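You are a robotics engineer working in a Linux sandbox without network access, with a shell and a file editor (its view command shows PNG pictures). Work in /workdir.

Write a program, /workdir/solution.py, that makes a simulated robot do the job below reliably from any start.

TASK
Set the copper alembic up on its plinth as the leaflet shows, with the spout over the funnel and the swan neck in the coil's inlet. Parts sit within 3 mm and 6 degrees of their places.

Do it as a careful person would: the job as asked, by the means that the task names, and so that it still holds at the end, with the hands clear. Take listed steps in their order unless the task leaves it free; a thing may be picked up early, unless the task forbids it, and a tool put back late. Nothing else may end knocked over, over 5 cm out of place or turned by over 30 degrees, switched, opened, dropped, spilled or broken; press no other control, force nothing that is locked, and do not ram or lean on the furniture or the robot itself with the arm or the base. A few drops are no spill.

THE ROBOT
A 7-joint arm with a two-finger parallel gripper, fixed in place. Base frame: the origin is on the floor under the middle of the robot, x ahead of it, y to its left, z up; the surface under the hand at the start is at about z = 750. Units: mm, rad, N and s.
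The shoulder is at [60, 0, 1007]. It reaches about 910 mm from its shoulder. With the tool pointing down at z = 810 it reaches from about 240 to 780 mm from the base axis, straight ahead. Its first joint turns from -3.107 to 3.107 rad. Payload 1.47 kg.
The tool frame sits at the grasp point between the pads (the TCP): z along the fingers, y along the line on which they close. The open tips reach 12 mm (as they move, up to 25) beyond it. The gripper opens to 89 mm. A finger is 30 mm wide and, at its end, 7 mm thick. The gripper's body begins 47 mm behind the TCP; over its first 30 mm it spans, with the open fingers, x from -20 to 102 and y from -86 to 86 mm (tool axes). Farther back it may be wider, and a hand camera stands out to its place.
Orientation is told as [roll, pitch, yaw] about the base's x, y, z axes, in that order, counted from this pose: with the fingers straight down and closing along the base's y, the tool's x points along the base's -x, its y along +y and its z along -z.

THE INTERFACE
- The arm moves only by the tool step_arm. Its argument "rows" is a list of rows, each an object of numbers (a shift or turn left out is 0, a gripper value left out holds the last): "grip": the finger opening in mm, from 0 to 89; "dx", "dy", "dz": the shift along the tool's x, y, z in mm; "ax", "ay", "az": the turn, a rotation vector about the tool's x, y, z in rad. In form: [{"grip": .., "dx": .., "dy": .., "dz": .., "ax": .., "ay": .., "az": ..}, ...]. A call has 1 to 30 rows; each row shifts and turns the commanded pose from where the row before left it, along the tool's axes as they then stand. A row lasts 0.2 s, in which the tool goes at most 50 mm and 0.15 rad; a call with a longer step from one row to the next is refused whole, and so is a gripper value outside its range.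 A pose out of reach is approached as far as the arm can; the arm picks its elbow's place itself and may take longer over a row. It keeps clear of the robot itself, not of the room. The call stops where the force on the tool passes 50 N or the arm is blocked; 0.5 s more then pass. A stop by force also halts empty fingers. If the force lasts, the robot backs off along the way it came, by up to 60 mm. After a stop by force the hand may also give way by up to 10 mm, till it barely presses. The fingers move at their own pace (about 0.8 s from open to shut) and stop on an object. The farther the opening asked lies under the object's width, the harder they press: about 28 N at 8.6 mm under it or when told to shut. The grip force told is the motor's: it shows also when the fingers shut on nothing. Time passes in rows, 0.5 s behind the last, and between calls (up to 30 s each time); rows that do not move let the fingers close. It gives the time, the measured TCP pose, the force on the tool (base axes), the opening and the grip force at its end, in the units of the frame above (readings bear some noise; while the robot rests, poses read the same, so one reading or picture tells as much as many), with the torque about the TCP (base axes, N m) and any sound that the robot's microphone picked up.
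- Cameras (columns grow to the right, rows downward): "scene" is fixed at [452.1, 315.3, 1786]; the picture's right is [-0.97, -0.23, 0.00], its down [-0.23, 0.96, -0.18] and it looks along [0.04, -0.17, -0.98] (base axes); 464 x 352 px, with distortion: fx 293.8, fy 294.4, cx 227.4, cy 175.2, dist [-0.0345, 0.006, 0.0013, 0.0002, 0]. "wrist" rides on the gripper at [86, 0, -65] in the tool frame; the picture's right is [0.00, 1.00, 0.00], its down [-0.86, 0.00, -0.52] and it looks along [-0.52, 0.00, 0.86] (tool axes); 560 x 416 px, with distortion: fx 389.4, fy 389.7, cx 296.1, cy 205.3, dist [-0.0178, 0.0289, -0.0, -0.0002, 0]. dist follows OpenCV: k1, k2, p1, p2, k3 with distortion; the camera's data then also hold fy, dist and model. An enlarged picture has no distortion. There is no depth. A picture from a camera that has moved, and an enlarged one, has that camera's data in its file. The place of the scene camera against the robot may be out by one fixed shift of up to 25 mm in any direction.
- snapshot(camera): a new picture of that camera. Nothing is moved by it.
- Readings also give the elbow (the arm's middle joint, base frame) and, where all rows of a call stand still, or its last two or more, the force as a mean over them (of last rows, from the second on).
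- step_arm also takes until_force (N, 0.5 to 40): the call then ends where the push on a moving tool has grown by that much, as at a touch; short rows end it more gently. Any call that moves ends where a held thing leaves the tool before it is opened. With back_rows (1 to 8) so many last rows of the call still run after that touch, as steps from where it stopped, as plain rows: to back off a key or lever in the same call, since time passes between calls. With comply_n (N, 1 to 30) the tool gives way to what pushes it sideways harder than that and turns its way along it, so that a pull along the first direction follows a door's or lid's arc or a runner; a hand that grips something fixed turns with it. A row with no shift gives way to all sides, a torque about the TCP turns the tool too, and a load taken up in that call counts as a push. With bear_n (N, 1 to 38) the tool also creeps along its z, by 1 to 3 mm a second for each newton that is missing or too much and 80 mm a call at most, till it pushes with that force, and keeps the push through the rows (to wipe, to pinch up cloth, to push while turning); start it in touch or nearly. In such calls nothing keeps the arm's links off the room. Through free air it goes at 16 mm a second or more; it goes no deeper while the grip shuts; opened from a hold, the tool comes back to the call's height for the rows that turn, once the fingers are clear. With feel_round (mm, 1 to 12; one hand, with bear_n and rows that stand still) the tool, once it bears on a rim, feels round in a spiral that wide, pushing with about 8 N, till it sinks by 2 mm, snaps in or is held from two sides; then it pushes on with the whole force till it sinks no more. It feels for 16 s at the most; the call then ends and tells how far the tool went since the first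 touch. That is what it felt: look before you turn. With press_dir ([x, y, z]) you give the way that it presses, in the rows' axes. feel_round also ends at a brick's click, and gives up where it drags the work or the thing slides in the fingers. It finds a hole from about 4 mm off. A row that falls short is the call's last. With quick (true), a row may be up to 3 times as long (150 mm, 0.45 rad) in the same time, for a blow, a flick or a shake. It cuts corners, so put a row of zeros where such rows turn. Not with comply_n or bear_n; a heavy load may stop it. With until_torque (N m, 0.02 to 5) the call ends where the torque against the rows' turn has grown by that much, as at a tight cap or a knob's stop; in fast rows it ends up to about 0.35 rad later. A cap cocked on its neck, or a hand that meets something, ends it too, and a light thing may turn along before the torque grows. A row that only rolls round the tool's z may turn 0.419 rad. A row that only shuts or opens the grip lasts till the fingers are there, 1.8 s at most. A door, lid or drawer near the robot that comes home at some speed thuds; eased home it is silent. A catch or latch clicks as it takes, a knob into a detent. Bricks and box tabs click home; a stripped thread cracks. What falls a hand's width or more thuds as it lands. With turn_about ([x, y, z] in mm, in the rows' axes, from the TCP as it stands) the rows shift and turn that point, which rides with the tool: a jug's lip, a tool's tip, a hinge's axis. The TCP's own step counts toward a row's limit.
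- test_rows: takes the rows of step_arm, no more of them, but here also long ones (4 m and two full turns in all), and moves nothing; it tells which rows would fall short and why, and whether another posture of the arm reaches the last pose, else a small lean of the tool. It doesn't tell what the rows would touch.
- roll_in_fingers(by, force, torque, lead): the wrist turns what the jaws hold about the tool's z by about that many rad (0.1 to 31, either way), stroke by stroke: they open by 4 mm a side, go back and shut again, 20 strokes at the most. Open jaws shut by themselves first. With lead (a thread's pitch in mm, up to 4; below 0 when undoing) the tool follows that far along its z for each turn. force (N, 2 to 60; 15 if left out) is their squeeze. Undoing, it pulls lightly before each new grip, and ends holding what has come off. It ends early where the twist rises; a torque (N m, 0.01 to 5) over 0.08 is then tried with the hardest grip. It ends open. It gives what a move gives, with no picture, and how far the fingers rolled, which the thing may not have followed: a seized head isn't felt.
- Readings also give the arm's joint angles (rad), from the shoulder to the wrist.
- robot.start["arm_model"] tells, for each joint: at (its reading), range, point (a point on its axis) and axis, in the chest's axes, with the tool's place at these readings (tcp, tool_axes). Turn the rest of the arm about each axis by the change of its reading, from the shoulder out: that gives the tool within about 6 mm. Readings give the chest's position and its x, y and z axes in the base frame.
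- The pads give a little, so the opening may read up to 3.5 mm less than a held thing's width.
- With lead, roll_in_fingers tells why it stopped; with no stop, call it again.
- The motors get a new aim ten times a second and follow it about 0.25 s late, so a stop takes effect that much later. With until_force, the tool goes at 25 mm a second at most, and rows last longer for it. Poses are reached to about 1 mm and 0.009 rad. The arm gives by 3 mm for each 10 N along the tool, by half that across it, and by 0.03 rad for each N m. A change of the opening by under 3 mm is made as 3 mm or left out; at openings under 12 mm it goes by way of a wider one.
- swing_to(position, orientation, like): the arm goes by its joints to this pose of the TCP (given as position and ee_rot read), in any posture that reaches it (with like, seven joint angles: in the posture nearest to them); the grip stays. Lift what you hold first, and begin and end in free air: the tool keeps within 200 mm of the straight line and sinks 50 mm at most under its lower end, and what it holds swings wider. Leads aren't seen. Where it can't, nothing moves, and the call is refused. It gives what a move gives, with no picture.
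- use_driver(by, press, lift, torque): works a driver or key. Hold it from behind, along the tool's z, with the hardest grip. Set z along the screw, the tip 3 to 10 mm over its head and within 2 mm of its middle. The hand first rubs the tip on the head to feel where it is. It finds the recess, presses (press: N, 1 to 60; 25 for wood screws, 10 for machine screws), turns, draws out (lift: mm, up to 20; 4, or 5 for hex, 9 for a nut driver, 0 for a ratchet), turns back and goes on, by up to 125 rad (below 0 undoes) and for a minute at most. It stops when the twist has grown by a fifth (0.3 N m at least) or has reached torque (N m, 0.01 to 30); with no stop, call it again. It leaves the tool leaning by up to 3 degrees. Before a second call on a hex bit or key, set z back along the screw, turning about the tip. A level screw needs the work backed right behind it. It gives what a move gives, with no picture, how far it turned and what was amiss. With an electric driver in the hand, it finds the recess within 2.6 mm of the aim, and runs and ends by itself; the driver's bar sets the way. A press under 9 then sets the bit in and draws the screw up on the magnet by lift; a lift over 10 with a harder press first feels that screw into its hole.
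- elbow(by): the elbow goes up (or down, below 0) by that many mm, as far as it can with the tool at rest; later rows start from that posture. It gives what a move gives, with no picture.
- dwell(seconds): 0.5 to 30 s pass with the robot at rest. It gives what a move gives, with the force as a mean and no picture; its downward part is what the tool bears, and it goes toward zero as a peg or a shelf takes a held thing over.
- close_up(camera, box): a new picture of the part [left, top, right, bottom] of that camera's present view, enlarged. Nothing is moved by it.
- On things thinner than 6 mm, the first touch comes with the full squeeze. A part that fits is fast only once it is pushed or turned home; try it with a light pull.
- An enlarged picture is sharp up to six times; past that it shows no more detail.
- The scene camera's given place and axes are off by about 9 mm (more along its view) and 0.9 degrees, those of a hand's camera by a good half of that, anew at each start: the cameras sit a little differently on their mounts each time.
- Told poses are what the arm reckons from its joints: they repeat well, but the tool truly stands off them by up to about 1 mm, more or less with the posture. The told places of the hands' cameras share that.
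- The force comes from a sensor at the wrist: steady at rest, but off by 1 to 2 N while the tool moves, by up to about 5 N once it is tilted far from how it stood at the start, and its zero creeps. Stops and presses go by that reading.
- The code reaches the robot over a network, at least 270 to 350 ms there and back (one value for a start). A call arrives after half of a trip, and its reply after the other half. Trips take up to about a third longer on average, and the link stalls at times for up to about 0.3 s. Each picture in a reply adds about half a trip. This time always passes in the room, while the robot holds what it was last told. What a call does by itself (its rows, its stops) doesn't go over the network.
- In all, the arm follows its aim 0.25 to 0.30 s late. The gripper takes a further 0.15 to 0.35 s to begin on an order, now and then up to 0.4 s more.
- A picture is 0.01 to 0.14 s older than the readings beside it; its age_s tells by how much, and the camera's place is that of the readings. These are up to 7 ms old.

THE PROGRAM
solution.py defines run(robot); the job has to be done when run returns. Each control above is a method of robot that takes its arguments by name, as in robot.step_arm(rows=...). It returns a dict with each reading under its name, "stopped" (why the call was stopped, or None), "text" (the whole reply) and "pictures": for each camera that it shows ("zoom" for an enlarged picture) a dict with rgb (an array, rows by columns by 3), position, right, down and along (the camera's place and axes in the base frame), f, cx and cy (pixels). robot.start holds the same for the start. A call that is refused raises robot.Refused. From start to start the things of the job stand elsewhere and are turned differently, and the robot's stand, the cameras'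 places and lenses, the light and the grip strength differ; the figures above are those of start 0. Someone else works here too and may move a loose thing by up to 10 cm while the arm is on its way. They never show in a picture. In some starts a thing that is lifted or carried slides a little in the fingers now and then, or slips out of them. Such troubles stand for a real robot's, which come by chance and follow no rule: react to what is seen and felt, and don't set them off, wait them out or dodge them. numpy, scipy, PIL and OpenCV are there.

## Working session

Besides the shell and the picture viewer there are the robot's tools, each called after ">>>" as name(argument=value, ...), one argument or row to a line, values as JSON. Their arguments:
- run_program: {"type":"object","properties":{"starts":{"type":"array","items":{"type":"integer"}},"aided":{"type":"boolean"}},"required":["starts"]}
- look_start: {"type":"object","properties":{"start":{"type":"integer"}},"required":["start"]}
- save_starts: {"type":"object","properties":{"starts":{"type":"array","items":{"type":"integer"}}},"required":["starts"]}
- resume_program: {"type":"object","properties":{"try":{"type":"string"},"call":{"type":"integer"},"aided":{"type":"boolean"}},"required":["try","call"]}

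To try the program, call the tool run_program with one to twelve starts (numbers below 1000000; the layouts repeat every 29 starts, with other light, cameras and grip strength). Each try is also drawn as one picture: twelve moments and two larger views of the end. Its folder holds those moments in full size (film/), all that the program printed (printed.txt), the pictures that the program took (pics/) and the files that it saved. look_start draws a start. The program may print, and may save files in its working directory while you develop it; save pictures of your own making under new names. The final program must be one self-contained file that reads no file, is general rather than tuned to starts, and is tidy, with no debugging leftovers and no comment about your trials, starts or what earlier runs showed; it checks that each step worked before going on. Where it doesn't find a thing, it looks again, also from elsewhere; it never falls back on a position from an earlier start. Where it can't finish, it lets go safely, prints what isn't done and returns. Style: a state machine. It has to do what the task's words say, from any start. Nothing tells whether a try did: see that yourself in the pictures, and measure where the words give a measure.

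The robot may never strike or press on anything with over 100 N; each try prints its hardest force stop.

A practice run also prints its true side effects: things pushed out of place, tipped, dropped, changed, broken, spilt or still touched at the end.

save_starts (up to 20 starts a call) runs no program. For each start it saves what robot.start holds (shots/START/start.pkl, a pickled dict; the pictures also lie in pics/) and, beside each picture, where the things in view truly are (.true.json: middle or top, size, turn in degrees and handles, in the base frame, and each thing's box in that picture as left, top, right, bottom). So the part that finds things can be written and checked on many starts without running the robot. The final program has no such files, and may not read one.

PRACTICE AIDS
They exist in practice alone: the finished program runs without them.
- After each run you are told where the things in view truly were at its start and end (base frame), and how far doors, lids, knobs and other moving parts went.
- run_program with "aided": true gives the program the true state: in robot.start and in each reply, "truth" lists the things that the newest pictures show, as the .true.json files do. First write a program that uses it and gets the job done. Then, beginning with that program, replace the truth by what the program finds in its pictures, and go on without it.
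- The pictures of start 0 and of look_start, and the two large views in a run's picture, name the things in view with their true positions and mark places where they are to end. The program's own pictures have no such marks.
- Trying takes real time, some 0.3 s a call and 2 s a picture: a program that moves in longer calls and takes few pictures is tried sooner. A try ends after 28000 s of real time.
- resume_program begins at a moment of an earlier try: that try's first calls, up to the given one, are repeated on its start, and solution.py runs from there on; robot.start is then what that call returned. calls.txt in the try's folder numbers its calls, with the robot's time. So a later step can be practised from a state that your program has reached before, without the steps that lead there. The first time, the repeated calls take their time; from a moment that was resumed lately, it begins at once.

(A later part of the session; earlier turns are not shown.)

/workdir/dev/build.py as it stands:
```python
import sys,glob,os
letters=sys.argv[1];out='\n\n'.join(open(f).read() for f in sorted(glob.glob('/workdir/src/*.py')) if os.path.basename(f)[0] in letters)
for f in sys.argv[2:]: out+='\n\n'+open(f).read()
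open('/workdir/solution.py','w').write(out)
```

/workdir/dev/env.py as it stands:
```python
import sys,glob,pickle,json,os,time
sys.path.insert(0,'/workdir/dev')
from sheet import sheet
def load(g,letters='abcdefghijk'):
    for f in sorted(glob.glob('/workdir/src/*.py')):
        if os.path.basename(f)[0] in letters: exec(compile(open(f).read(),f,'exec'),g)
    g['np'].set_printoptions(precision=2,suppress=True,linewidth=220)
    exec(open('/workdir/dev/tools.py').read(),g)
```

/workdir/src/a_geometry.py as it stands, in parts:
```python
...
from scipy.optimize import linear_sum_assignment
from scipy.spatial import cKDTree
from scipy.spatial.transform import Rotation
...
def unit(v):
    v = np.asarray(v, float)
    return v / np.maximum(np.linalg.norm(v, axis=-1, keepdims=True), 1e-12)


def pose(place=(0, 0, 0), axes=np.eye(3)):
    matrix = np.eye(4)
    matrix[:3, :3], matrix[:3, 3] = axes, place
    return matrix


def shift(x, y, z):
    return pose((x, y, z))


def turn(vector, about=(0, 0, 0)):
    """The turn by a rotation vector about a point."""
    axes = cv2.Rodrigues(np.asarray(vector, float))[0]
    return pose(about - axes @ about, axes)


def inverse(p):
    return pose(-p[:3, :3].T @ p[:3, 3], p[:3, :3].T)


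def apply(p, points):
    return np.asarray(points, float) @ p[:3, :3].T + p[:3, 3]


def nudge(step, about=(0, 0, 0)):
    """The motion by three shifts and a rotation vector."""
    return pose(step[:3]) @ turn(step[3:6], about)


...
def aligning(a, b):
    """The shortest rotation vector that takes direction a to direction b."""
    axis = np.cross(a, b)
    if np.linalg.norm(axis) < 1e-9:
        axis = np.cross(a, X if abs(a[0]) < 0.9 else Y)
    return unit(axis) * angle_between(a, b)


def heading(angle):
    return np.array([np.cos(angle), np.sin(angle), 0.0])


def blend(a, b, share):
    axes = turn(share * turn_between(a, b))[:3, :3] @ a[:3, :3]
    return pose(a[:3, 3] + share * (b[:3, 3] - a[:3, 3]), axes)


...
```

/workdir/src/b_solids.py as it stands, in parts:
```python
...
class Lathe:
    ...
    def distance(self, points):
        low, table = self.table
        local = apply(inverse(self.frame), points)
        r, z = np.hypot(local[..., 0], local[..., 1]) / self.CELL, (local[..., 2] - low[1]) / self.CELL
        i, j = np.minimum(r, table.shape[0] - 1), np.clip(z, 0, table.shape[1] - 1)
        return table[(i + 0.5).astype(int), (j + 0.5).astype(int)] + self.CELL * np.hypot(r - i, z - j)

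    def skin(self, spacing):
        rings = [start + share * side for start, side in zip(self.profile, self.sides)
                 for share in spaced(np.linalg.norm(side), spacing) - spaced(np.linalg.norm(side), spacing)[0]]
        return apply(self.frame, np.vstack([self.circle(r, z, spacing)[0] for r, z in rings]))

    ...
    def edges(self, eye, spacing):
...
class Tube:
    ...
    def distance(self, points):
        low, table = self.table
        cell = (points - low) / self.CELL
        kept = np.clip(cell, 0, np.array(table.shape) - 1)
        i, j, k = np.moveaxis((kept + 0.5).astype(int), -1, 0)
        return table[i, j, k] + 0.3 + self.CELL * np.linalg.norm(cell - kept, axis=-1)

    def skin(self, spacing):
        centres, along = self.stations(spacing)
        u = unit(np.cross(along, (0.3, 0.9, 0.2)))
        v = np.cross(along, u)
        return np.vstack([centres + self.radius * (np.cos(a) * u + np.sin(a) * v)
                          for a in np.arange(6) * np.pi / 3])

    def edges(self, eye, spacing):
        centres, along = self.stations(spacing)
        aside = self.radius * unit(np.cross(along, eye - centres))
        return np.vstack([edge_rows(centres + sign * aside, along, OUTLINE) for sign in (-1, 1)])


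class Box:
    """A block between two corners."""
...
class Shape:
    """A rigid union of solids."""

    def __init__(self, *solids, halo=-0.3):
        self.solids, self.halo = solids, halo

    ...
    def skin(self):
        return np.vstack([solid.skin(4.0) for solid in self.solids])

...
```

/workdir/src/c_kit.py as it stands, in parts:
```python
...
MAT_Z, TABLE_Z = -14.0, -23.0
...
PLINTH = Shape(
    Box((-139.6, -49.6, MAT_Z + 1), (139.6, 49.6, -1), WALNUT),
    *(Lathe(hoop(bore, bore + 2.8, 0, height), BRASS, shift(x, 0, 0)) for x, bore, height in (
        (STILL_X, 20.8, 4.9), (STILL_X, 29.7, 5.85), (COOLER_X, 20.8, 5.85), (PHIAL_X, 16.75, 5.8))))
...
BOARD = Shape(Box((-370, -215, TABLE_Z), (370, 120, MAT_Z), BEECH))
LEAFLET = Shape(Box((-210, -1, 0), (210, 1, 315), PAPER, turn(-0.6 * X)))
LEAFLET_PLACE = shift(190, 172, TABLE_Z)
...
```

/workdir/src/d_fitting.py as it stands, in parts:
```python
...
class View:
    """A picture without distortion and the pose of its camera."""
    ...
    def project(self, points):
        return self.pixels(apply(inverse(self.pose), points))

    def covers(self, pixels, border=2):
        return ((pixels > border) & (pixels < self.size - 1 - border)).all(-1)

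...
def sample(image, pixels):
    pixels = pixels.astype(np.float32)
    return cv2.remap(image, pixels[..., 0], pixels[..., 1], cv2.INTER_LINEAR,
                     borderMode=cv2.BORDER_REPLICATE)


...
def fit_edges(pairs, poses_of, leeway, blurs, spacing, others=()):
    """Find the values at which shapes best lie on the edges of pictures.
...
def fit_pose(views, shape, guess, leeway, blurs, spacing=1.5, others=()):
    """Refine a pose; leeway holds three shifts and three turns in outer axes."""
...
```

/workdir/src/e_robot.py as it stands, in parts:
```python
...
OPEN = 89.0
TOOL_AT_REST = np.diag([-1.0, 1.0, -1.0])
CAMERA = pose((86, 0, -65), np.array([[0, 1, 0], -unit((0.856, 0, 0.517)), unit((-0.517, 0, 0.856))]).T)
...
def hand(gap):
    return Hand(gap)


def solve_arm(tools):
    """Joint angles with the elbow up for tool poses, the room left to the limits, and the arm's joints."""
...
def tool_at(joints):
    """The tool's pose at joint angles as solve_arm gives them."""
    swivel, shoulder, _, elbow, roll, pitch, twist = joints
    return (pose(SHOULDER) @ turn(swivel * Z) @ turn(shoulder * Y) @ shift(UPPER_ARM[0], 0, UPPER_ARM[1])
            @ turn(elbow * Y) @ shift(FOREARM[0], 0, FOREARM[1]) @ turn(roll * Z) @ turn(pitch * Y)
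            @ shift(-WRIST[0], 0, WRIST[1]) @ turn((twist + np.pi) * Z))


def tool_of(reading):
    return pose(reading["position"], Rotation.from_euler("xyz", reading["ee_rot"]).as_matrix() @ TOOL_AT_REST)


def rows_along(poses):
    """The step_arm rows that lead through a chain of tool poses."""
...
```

```bash
cd /workdir && python - <<'E'
s=open('src/a_geometry.py').read()
s=s.replace("from scipy.spatial import cKDTree","from scipy.sparse.csgraph import dijkstra\nfrom scipy.spatial import cKDTree")
open('src/a_geometry.py','w').write(s)
s=open('src/b_solids.py').read()
s=s.replace('''halo=-0.3):
        self.solids, self.halo = solids, halo''','''halo=-0.3, grain=4.0):
        self.solids, self.halo, self.grain = solids, halo, grain''').replace("solid.skin(4.0)","solid.skin(self.grain)")
open('src/b_solids.py','w').write(s)
s=open('src/c_kit.py').read()
s=s.replace("PAPER, turn(-0.6 * X)))","PAPER, turn(-0.6 * X)), grain=12.0)")
open('src/c_kit.py','w').write(s)
E
cat > src/f_space.py <<'E'
# ------------------------------------------------------- room and free routes

TRAVEL_ROOM = 22.0


def sweep(start, end):
    """Tool poses along a straight line between two sets of joint angles."""
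    count = 2 + int(np.abs(end - start) @ (70, 70, 0, 50, 25, 25, 10))
    return [tool_at(joints) for joints in np.linspace(start, end, count)]


def strides(poses, shift_unit, turn_unit):
    """The way along a chain of poses, counted in shifts or turns, whichever is more."""
    poses = np.array(poses)
    shifts = np.linalg.norm(np.diff(poses[:, :3, 3], axis=0), axis=1)
    turns = np.linalg.norm(np.diff(poses[:, :3, :3], axis=0), axis=(1, 2)) / np.sqrt(2)
    return np.r_[0, np.cumsum(np.maximum(shifts / shift_unit, turns / turn_unit) + 1e-9)]


class Space:
    """The room that the table, the board and the given (shape, pose) pairs leave."""

    def __init__(self, board, things):
        self.board = board
        rim = apply(board, BOARD.edges(1000 * Z, 5.0)[:, :3])
        self.cloud = np.vstack([rim, *(apply(place, shape.skin) for shape, place in things)])
        self.tall = self.cloud[self.cloud[:, 2] > board[2, 3] + 15][::3]

    def above_ground(self, points):
        local = apply(inverse(self.board), points)
        return np.minimum(BOARD.distance(local), local[..., 2] - TABLE_Z)

    def near(self, centre, radius):
        away = self.cloud - centre
        return self.cloud[np.einsum("ij,ij->i", away, away) < radius ** 2]

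    def hand_room(self, tool, gap):
        """The distance from the hand and the arm to the nearest thing above the ground."""
        points = apply(inverse(tool), self.near(apply(tool, (15, 0, -65)), 180))
        room = hand(gap).distance(points).min(initial=50)
        for start, end in itertools.pairwise(solve_arm(tool)[2][0]):
            share = np.clip((self.tall - start) @ (end - start) / ((end - start) @ (end - start)), 0, 1)
            reach = np.linalg.norm(self.tall - start - share[:, None] * (end - start), axis=1).min(initial=200)
            room = min(room, reach - ARM_RADIUS, self.above_ground(end) - ARM_RADIUS)
        return room

    def load_room(self, shape, place):
        points = self.near(apply(place, shape.middle), shape.radius + 50)
        return shape.distance(apply(inverse(place), points)).min(initial=50)

    def room(self, tool, gap, load=None):
        """The least clearance of the robot and its load, a (shape, pose in the tool's frame) pair."""
        room = min(self.hand_room(tool, gap), self.above_ground(apply(tool, hand(gap).corners)).min())
        if load:
            place = tool @ load[1]
            room = min(room, self.load_room(load[0], place), self.above_ground(apply(place, load[0].skin)).min())
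        return room

    def route(self, start, goal, gap, load=None):
        """The shortest free chain of joint sweeps from one tool pose to another, or None."""
        ends = [(tool[:3, 3], self.room(tool, gap, load) - 2) for tool in (start, goal)]

        def free(leg):
            way, at = strides(leg, 1, 1 / 170), 0
            while at < way[-1]:
                tool = leg[np.searchsorted(way, at)]
                need = min(TRAVEL_ROOM, *(room + 0.25 * np.linalg.norm(tool[:3, 3] - end) for end, room in ends))
                spare = self.room(tool, gap, load) - need
                if spare < 0:
                    return False
                at += spare + 0.5 * max(need, 8)
            return True

        stops = waypoints(start, goal)
        places = np.array([tool_at(joints)[:3, 3] for joints in stops])
        lengths = (40 + np.linalg.norm(places - places[:, None], axis=-1)
                   + 50 * np.linalg.norm(stops - stops[:, None], axis=-1))
        legs = {}
        while True:
            before = dijkstra(lengths, indices=0, return_predecessors=True)[1]
            if before[1] < 0:
                return None
            chain = [1]
            while chain[0] != 0:
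                chain.insert(0, before[chain[0]])
            for a, b in itertools.pairwise(chain):
                if (a, b) not in legs:
                    legs[a, b] = sweep(stops[a], stops[b])
                    if not free(legs[a, b]):
                        lengths[a, b] = np.inf
                        break
            else:
                return [legs[pair] for pair in itertools.pairwise(chain)]


def waypoints(start, goal):
    """Joint angles of two tool poses, then of raised and drawn-in poses round them."""
    ends = solve_arm([start, goal])[0]
    between = tool_at(ends.mean(0))
    stops = list(ends)
    for tool, pulls in ((start, (0, 120)), (goal, (0, 120)), (between, (0, 200))):
        inward = -unit(tool[:3, 3] * (1, 1, 0))
        for lift, pull in itertools.product((0, 45, 110, 200, 330), pulls):
            joints, room, _ = solve_arm([pose(lift * Z + (pull + more) * inward) @ tool for more in range(0, 200, 25)])
            if (lift or pull) and room.max() > 0:
                stops.append(joints[np.argmax(room > 0)])
    return np.array(stops)
E
cat > src/g_arm.py <<'E'
# ------------------------------------------------------------------ the robot


class Setback(Exception):
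    """A step did not go as planned."""


class Arm:
    """The robot's controls, with the pose that it was last told and its camera's true seat."""

    def __init__(self, robot):
        self.robot, self.reading = robot, robot.start
        self.aim, self.opening = tool_of(robot.start), OPEN
        self.mount, self.camera_offsets = np.eye(4), []

    @property
    def gap(self):
        return self.reading["finger_gap"]

    def swing(self, tool):
        """Go by the joints to a pose, in the posture that solve_arm gives."""
        angles = Rotation.from_matrix(tool[:3, :3] @ TOOL_AT_REST).as_euler("xyz")
        self.reading = self.robot.swing_to(position=tool[:3, 3].tolist(), orientation=angles.tolist(),
                                           like=solve_arm(tool)[0][0].tolist())
        self.aim = tool_of(self.reading)

    def step(self, poses, **options):
        """Go through the poses, a row each; tell whether the last one was reached."""
        rows = rows_along([self.aim, *poses])
        for first in range(0, len(rows), 30):
            self.reading = self.robot.step_arm(rows=rows[first:first + 30], **options)
            if self.reading["stopped"]:
                self.aim = tool_of(self.reading)
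                return False
        self.aim = poses[-1]
        return True

    def follow(self, legs, stride=45.0):
        """Run along chains of poses, easing in and out of each."""
        poses = []
        for leg in legs:
            way = strides(leg, stride, 0.135)
            count = int(way[-1]) + 3
            speeds = np.minimum(1, np.minimum(np.arange(count) + 1, np.arange(count, 0, -1)) / 3)
            for at in np.interp(np.cumsum(speeds) / speeds.sum() * way[-1], way, np.arange(len(leg))):
                k = min(int(at), len(leg) - 2)
                poses.append(blend(leg[k], leg[k + 1], at - k))
        if not self.step(poses):
            raise Setback(f"the arm stopped: {self.reading['stopped']}")

    def glide(self, *tools, stride=15.0):
        """Move in straight lines."""
        self.follow(list(itertools.pairwise([self.aim, *tools])), stride)

    def feel(self, tool, force):
        """Creep to a pose; tell whether something was touched on the way."""
        count = int(np.linalg.norm(tool[:3, 3] - self.aim[:3, 3]) / 1.0) + 1
        return not self.step([blend(self.aim, tool, (k + 1) / count) for k in range(count)], until_force=force)

    def grip(self, opening):
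        self.opening = float(np.clip(opening, 0, OPEN))
        self.reading = self.robot.step_arm(rows=[{"grip": self.opening}])

    def lift_elbow(self):
        if abs(self.reading["joint angles"][2]) > 0.25:
            self.reading = self.robot.elbow(by=150)

    def view(self, picture):
        view = View(picture)
        view.told[:3, 3] -= np.mean(self.camera_offsets, axis=0)
        view.pose = view.told @ self.mount
        view.screens = [(hand(round(self.gap)).fingers, inverse(CAMERA @ self.mount))]
        return view

    def look(self):
        """A picture from the hand; its camera's place also tells the tool's pose most steadily."""
        picture = self.robot.snapshot(camera="wrist")["pictures"]["wrist"]
        self.camera_offsets.append(picture["position"] - (tool_of(self.reading) @ CAMERA)[:3, 3])
        view = self.view(picture)
        self.aim = view.told @ inverse(CAMERA)
        return view

    def zoom(self, view, points):
        """An enlarged picture of some points in the present view."""
        pixels = view.project(points)
        half = np.clip((np.ptp(pixels, axis=0) / view.size).max() * 0.6, 1 / 12, 0.5) * view.size
        middle = np.clip((pixels.min(0) + pixels.max(0)) / 2, half, view.size - half)
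        box = [round(edge) for edge in (*(middle - half), *(middle + half))]
        return self.view(self.robot.close_up(camera="wrist", box=box)["pictures"]["zoom"])


def vantages(target, distance, toward=Z, roll=0.0):
    """Reachable tool poses whose camera looks at a point, the nearest to a wish first.

    toward points from the target to the camera; roll turns the picture from
    having the robot at its bottom.
    """
    inward, wishes = -unit(np.multiply(target, (1, 1, 0))), []
    for tip, bearing, twist in itertools.product((0, 0.2, 0.4, 0.6, 0.8), np.arange(8) * np.pi / 4,
                                                 (0, -0.5, 0.5, -1.0, 1.0, -1.6, 1.6)):
        eye = apply(turn(tip * heading(bearing)), unit(toward))
        if (tip or not bearing) and eye[2] > 0.3:
            down = apply(turn(aligning(Z, eye)) @ turn((roll + twist) * Z), inward)
            camera = pose(target + distance * eye, np.c_[np.cross(eye, down), down, -eye])
            wishes.append((tip + 0.3 * abs(twist), camera @ inverse(CAMERA)))
    tools = np.array([tool for _, tool in sorted(wishes, key=lambda wish: wish[0])])
    return tools[solve_arm(tools)[1] > 0.05]
E
sed -i 's/^UPPER_ARM, FOREARM, WRIST = .*/&\nARM_RADIUS = 62.0/' src/e_robot.py
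cat > src/h_board.py <<'E'
# ---------------------------------------------------------- finding the board

TABLE_HEIGHT = 750.0


def ground_grid(frame, low, high, cell, z):
    """The points of a level grid in a frame, as rows (y) by columns (x)."""
    xs, ys = np.meshgrid(np.arange(low[0], high[0], cell), np.arange(low[1], high[1], cell))
    return apply(frame, np.stack([xs, ys, np.full_like(xs, z)], -1))


def greenness(rgb):
    logs = np.log(rgb.astype(np.float32) + 6)
    return logs[..., 1] - logs[..., 0]


def spot_plinth(view):
    """The plinth's pose from one picture, as a dark slab on the green mat, or None."""
    cell, frame = 3.0, shift(*view.pose[:2, 3], TABLE_HEIGHT - TABLE_Z)
    green, best = np.clip(greenness(view.rgb), -0.3, 0.3), (-np.inf, None)
    stamp = np.full((51, 111), 1 / (51 * 111 - 33 * 93), np.float32)
    stamp[9:-9, 9:-9] = -1 / (33 * 93)
    for angle in np.arange(0, np.pi, 0.06):
        grid = ground_grid(frame @ turn(angle * Z), (-650, -650), (650, 650), cell, 0)
        pixels = view.project(grid)
        score = cv2.filter2D(sample(green, pixels) * view.covers(pixels), -1, stamp)
        if score.max() > best[0]:
            best = score.max(), pose(grid.reshape(-1, 3)[score.argmax()]) @ turn(angle * Z)
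    fits = [fit_pose([view], PLINTH, best[1] @ turn(flip * Z), (8, 8, 6, 0.01, 0.01, 0.04), (5, 3, 1.5, 1), 3.0)
            for flip in (0, np.pi)]
    place, fit = max(fits, key=lambda found: found[1].support)
    return place if best[0] > 0.3 and fit.support > 0.4 else None


def calibrate(views, guess):
    """The camera's seat on its mount and the plinth's pose, from pictures of the plinth."""
    def poses_of(values):
        place = guess @ nudge(values[6:])
        return [(view.told @ nudge(values[:6]), place) for view in views]

    leeway = (4, 4, 7, 0.01, 0.01, 0.01, 8, 8, 4, 0.002, 0.002, 0.02)
    fit = fit_edges([(view, PLINTH) for view in views], poses_of, leeway, (6, 4, 2.5, 1.5, 0.8, 0.5, 0.3), 2.5)
    return nudge(fit.values[:6]), guess @ nudge(fit.values[6:]), fit
E
cat > dev/x2.py <<'E'
import pickle,time
def run(robot):
    arm=Arm(robot);log=[];out={}
    def keep(tag,v):
        log.append((tag,v.rgb,v.f,v.centre,v.told,arm.reading['joint angles'],solve_arm(arm.aim)[0][0],arm.reading.get('truth'),tool_of(arm.reading),arm.reading['time_s']))
        return v
    arm.glide(shift(0,0,1220-arm.aim[2,3])@arm.aim,stride=45)
    arm.swing(vantages(np.array([560,80,750.]),600)[0])
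    v=keep('top',arm.look())
    board=spot_plinth(v)
    if board is None:
        print('no plinth');pickle.dump((log,out),open('out.pkl','wb'));return
    board=pose(board[:3,3])@turn(np.arctan2(board[1,0],board[0,0])*Z)
    space=Space(board,[(Shape(Box((-450,-300,0),(450,300,75)),grain=30),board),(LEAFLET,board@LEAFLET_PLACE@shift(0,-20,20))])
    def visit(*a,**k):
        for tool in vantages(*a,**k):
            if space.room(tool,89)>TRAVEL_ROOM:
                r=space.route(arm.aim,tool,89)
                if r:
                    arm.follow(r);return arm.look()
    front=-board[:3,1];side=board[:3,0]
    cal=[]
    for toward,roll in ((Z+.8*side+.3*front,-1.5),(Z,-1.5),(Z+.9*front,0),(Z,1.5),(Z-.8*side+.3*front,1.5)):
        cal.append(keep('cal',visit(board[:3,3],270,toward,roll)))
    t0=time.time()
    arm.mount,board,fit=calibrate(cal,board)
    out.update(mount=arm.mount,board=board)
    print('cal',np.round(fit.values[:3],1),np.round(fit.spread[:3],2),round(fit.support,2),np.round(board[:3,3],1),round(time.time()-t0,1))
    for x,y in ((-300,-190),(-100,-190),(100,-190),(300,-190),(300,80),(100,80),(-100,80),(-300,80)):
        keep('survey',visit(apply(board,(x,y,MAT_Z)),430))
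    out['offsets']=arm.camera_offsets
    pickle.dump((log,out),open('out.pkl','wb'))
E
python dev/build.py abcdefgh dev/x2.py
cat > /tmp/t.py <<'E'
import sys; sys.path.insert(0,'/workdir/dev')
from env import *; load(globals(),'abcdefgh')
board=pose((653,100,773))@turn(-np.pi/2*Z)
space=Space(board,[(Shape(Box((-450,-300,0),(450,300,75)),grain=30),board),(LEAFLET,board@LEAFLET_PLACE@shift(0,-20,20))])
cur=vantages(np.array([560,80,750.]),600)[0];print(cur,solve_arm(cur)[0])
front=-board[:3,1];side=board[:3,0]
L=[(board[:3,3],270,t,r) for t,r in ((Z+.8*side+.3*front,-1.5),(Z,-1.5),(Z+.9*front,0),(Z,1.5),(Z-.8*side+.3*front,1.5))]+[(apply(board,(x,y,MAT_Z)),430) for x,y in ((-300,-190),(-100,-190),(100,-190),(300,-190),(300,80),(100,80),(-100,80),(-300,80))]
for a in L:
    t0=time.time()
    for k,tool in enumerate(vantages(*a)):
        if space.room(tool,89)>TRAVEL_ROOM:
            r=space.route(cur,tool,89)
            if r: break
    print(k,len(r),tool[:3,3],(tool@CAMERA)[:3,2],solve_arm(tool)[0],round(time.time()-t0,2));cur=tool
E
python /tmp/t.py
```

```text
[[   0.85    0.14    0.51  520.39]
 [   0.12   -0.99    0.07   74.34]
 [   0.52    0.     -0.86 1249.9 ]
 [   0.      0.      0.      1.  ]] [[ 0.17 -0.36  0.    1.8  -0.01  1.16  0.03]]
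0 1 [602.6   28.18 923.89] [ 0.23  0.61 -0.76] [[0.03 0.08 0.   2.2  0.21 0.51 1.32]] 0.11
0 1 [644.16 139.02 942.9 ] [-0.  0. -1.] [[ 0.43  0.54  0.    1.43 -0.55  1.33  1.95]] 0.11
0 1 [543.9  130.01 905.9 ] [ 0.51  0.   -0.86] [[ 0.49  0.03  0.    2.42 -1.56  0.76  2.73]] 0.11
0 2 [656.24  60.12 942.9 ] [ 0.  0. -1.] [[-0.09  0.52  0.    1.46  0.56  1.31 -1.93]] 0.18
0 1 [614.25 172.1  927.17] [ 0.23 -0.61 -0.76] [[ 0.36  0.3   0.    1.82 -0.23  0.89 -1.21]] 0.1
0 1 [ 432.72  373.84 1088.9 ] [-0. -0. -1.] [[ 0.8  -0.22  0.    2.14 -0.07  0.68  0.13]] 0.11
0 1 [ 426.27  184.13 1088.9 ] [-0. -0. -1.] [[ 0.48 -0.64  0.    2.47 -0.05  0.77  0.1 ]] 0.11
0 1 [ 422.99   -0.   1088.9 ] [ 0.  0. -1.] [[-0.   -0.83  0.    2.57  0.    0.85 -0.  ]] 0.11
0 1 [ 426.27 -184.13 1088.9 ] [-0.  0. -1.] [[-0.48 -0.64  0.    2.47  0.05  0.77 -0.1 ]] 0.1
0 1 [ 694.4  -189.47 1088.9 ] [-0.  0. -1.] [[-0.29  0.23  0.    1.61  0.02  0.75 -0.04]] 0.12
0 1 [ 692.99    0.   1088.9 ] [ 0.  0. -1.] [[ 0.    0.13  0.    1.75 -0.    0.72 -0.  ]] 0.11
0 1 [ 694.4   189.47 1088.9 ] [-0. -0. -1.] [[ 0.29  0.23  0.    1.61 -0.02  0.75  0.04]] 0.1
0 1 [ 697.88  380.83 1088.9 ] [ 0. -0. -1.] [[ 0.54  0.56  0.    1.13 -0.03  0.9   0.06]] 0.11
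```

>>> run_program(
  starts=[116,122,143],
  aided=true,
)

```text
start 116: the program ran to its end; ended at 55 s after 30 calls; force stops 0; side effects: none; picture: runs/010_start116/film.png
truly, at the start (base frame, mm): spirit burner middle [502.0, 271.0, 779.0], turned -141.0 degrees; stove ring middle [495.0, 378.0, 785.0], turned -161.0 degrees; copper boiler middle [589.0, 300.0, 792.0], turned -2.0 degrees; copper column middle [563.0, 486.0, 779.0], turned -66.0 degrees; petal sieve middle [499.0, 185.0, 786.0], turned 81.0 degrees; onion helmet middle [750.0, 319.0, 789.0], turned 158.0 degrees; cooler pedestal middle [509.0, -113.0, 802.0], turned -76.0 degrees; receiver phial middle [420.0, 154.0, 776.0], turned 125.0 degrees; phial funnel middle [578.0, -298.0, 767.0], turned -9.0 degrees; cooling bucket middle [449.0, 46.0, 790.0], turned -60.0 degrees; cooling coil middle [414.0, -93.0, 791.0], turned 27.0 degrees; swan neck pipe middle [729.0, -148.0, 801.0], turned -90.0 degrees; dial thermometer middle [533.0, -47.0, 765.0], turned 154.0 degrees
truly, at the end (base frame, mm): spirit burner middle [502.0, 271.0, 779.0], turned -141.0 degrees; stove ring middle [495.0, 378.0, 785.0], turned -161.0 degrees; copper boiler middle [589.0, 300.0, 792.0], turned -2.0 degrees; copper column middle [563.0, 486.0, 779.0], turned -66.0 degrees; petal sieve middle [499.0, 185.0, 786.0], turned 81.0 degrees; onion helmet middle [750.0, 319.0, 789.0], turned 158.0 degrees; cooler pedestal middle [509.0, -113.0, 802.0], turned -76.0 degrees; receiver phial middle [420.0, 154.0, 776.0], turned 125.0 degrees; phial funnel middle [578.0, -298.0, 767.0], turned -9.0 degrees; cooling bucket middle [449.0, 46.0, 790.0], turned -60.0 degrees; cooling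 coil middle [414.0, -93.0, 791.0], turned 27.0 degrees; swan neck pipe middle [729.0, -148.0, 801.0], turned -90.0 degrees; dial thermometer middle [533.0, -47.0, 765.0], turned 154.0 degrees; walnut plinth middle [653.0, 100.0, 769.0], turned -90.0 degrees; alembic kit board middle [606.0, 100.0, 783.0], turned -90.0 degrees
cal [-3.7 -3.1 -0.1] [0.24 0.18 0.09] 0.74 [653.  100.3 772.8] 0.9

start 122: the program ran to its end; ended at 55 s after 29 calls; force stops 0; side effects: none; picture: runs/010_start122/film.png
truly, at the start (base frame, mm): spirit burner middle [374.0, 83.0, 776.0], turned 74.0 degrees; stove ring middle [496.0, 245.0, 785.0], turned -94.0 degrees; copper boiler middle [702.0, 181.0, 792.0], turned 42.0 degrees; copper column middle [590.0, 150.0, 783.0], turned -176.0 degrees; petal sieve middle [590.0, 228.0, 786.0], turned -83.0 degrees; onion helmet middle [794.0, 79.0, 774.0], turned 55.0 degrees; cooler pedestal middle [590.0, -325.0, 802.0], turned -83.0 degrees; receiver phial middle [514.0, -196.0, 785.0], turned -169.0 degrees; phial funnel middle [449.0, 61.0, 776.0], turned 108.0 degrees; cooling bucket middle [486.0, -53.0, 790.0], turned 88.0 degrees; cooling coil middle [371.0, -235.0, 792.0], turned -48.0 degrees; swan neck pipe middle [679.0, -298.0, 801.0], turned -90.0 degrees; dial thermometer middle [395.0, -130.0, 765.0], turned 168.0 degrees; alembic kit board middle [556.0, -50.0, 783.0], turned -90.0 degrees; walnut plinth middle [604.0, -50.0, 769.0], turned -90.0 degrees
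truly, at the end (base frame, mm): spirit burner middle [374.0, 83.0, 776.0], turned 74.0 degrees; stove ring middle [496.0, 245.0, 785.0], turned -94.0 degrees; copper boiler middle [702.0, 181.0, 792.0], turned 42.0 degrees; copper column middle [590.0, 150.0, 783.0], turned -176.0 degrees; petal sieve middle [590.0, 228.0, 786.0], turned -83.0 degrees; onion helmet middle [794.0, 79.0, 774.0], turned 55.0 degrees; cooler pedestal middle [590.0, -325.0, 802.0], turned -83.0 degrees; receiver phial middle [514.0, -196.0, 785.0], turned -169.0 degrees; phial funnel middle [449.0, 61.0, 776.0], turned 108.0 degrees; cooling bucket middle [486.0, -53.0, 790.0], turned 88.0 degrees; cooling coil middle [371.0, -235.0, 792.0], turned -48.0 degrees; swan neck pipe middle [679.0, -298.0, 801.0], turned -90.0 degrees; dial thermometer middle [395.0, -130.0, 765.0], turned 168.0 degrees; walnut plinth middle [604.0, -50.0, 769.0], turned -90.0 degrees; alembic kit board middle [556.0, -50.0, 783.0], turned -90.0 degrees
cal [-1.1  0.9 -9.8] [0.23 0.18 0.09] 0.72 [604.2 -49.3 771.6] 0.9

start 143: the program ran to its end; ended at 57 s after 30 calls; force stops 0; side effects: none; picture: runs/010_start143/film.png
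truly, at the start (base frame, mm): spirit burner middle [235.0, 397.0, 779.0], turned -110.0 degrees; stove ring middle [35.0, 582.0, 782.0], turned 92.0 degrees; copper boiler middle [192.0, 519.0, 792.0], turned 46.0 degrees; copper column middle [403.0, 575.0, 779.0], turned -172.0 degrees; petal sieve middle [261.0, 672.0, 786.0], turned -164.0 degrees; onion helmet middle [110.0, 454.0, 789.0], turned 120.0 degrees; cooler pedestal middle [416.0, 199.0, 802.0], turned 119.0 degrees; receiver phial middle [559.0, 231.0, 785.0], turned 110.0 degrees; phial funnel middle [236.0, 266.0, 776.0], turned 19.0 degrees; cooling bucket middle [577.0, 18.0, 785.0], turned -78.0 degrees; cooling coil middle [387.0, 119.0, 796.0], turned -59.0 degrees; swan neck pipe middle [620.0, 269.0, 801.0], turned -45.0 degrees; dial thermometer middle [301.0, 268.0, 765.0], turned -19.0 degrees; alembic kit board middle [358.0, 358.0, 783.0], turned -45.0 degrees; walnut plinth middle [391.0, 391.0, 769.0], turned -45.0 degrees; alembic leaflet middle [712.0, 453.0, 883.0], turned -47.0 degrees
truly, at the end (base frame, mm): spirit burner middle [235.0, 397.0, 779.0], turned -110.0 degrees; stove ring middle [35.0, 582.0, 782.0], turned 92.0 degrees; copper boiler middle [192.0, 519.0, 792.0], turned 46.0 degrees; copper column middle [403.0, 575.0, 779.0], turned -172.0 degrees; petal sieve middle [261.0, 672.0, 786.0], turned -164.0 degrees; onion helmet middle [110.0, 454.0, 789.0], turned 120.0 degrees; cooler pedestal middle [416.0, 199.0, 802.0], turned 119.0 degrees; receiver phial middle [559.0, 231.0, 785.0], turned 110.0 degrees; cooling bucket middle [577.0, 18.0, 785.0], turned -78.0 degrees; cooling coil middle [387.0, 119.0, 796.0], turned -59.0 degrees; swan neck pipe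 middle [620.0, 269.0, 801.0], turned -45.0 degrees; dial thermometer middle [301.0, 268.0, 765.0], turned -19.0 degrees; walnut plinth middle [391.0, 391.0, 769.0], turned -45.0 degrees; alembic kit board middle [358.0, 358.0, 783.0], turned -45.0 degrees
cal [ 0.7 -2.8 -0.6] [0.24 0.18 0.09] 0.7 [390.7 391.8 772.4] 0.9
```

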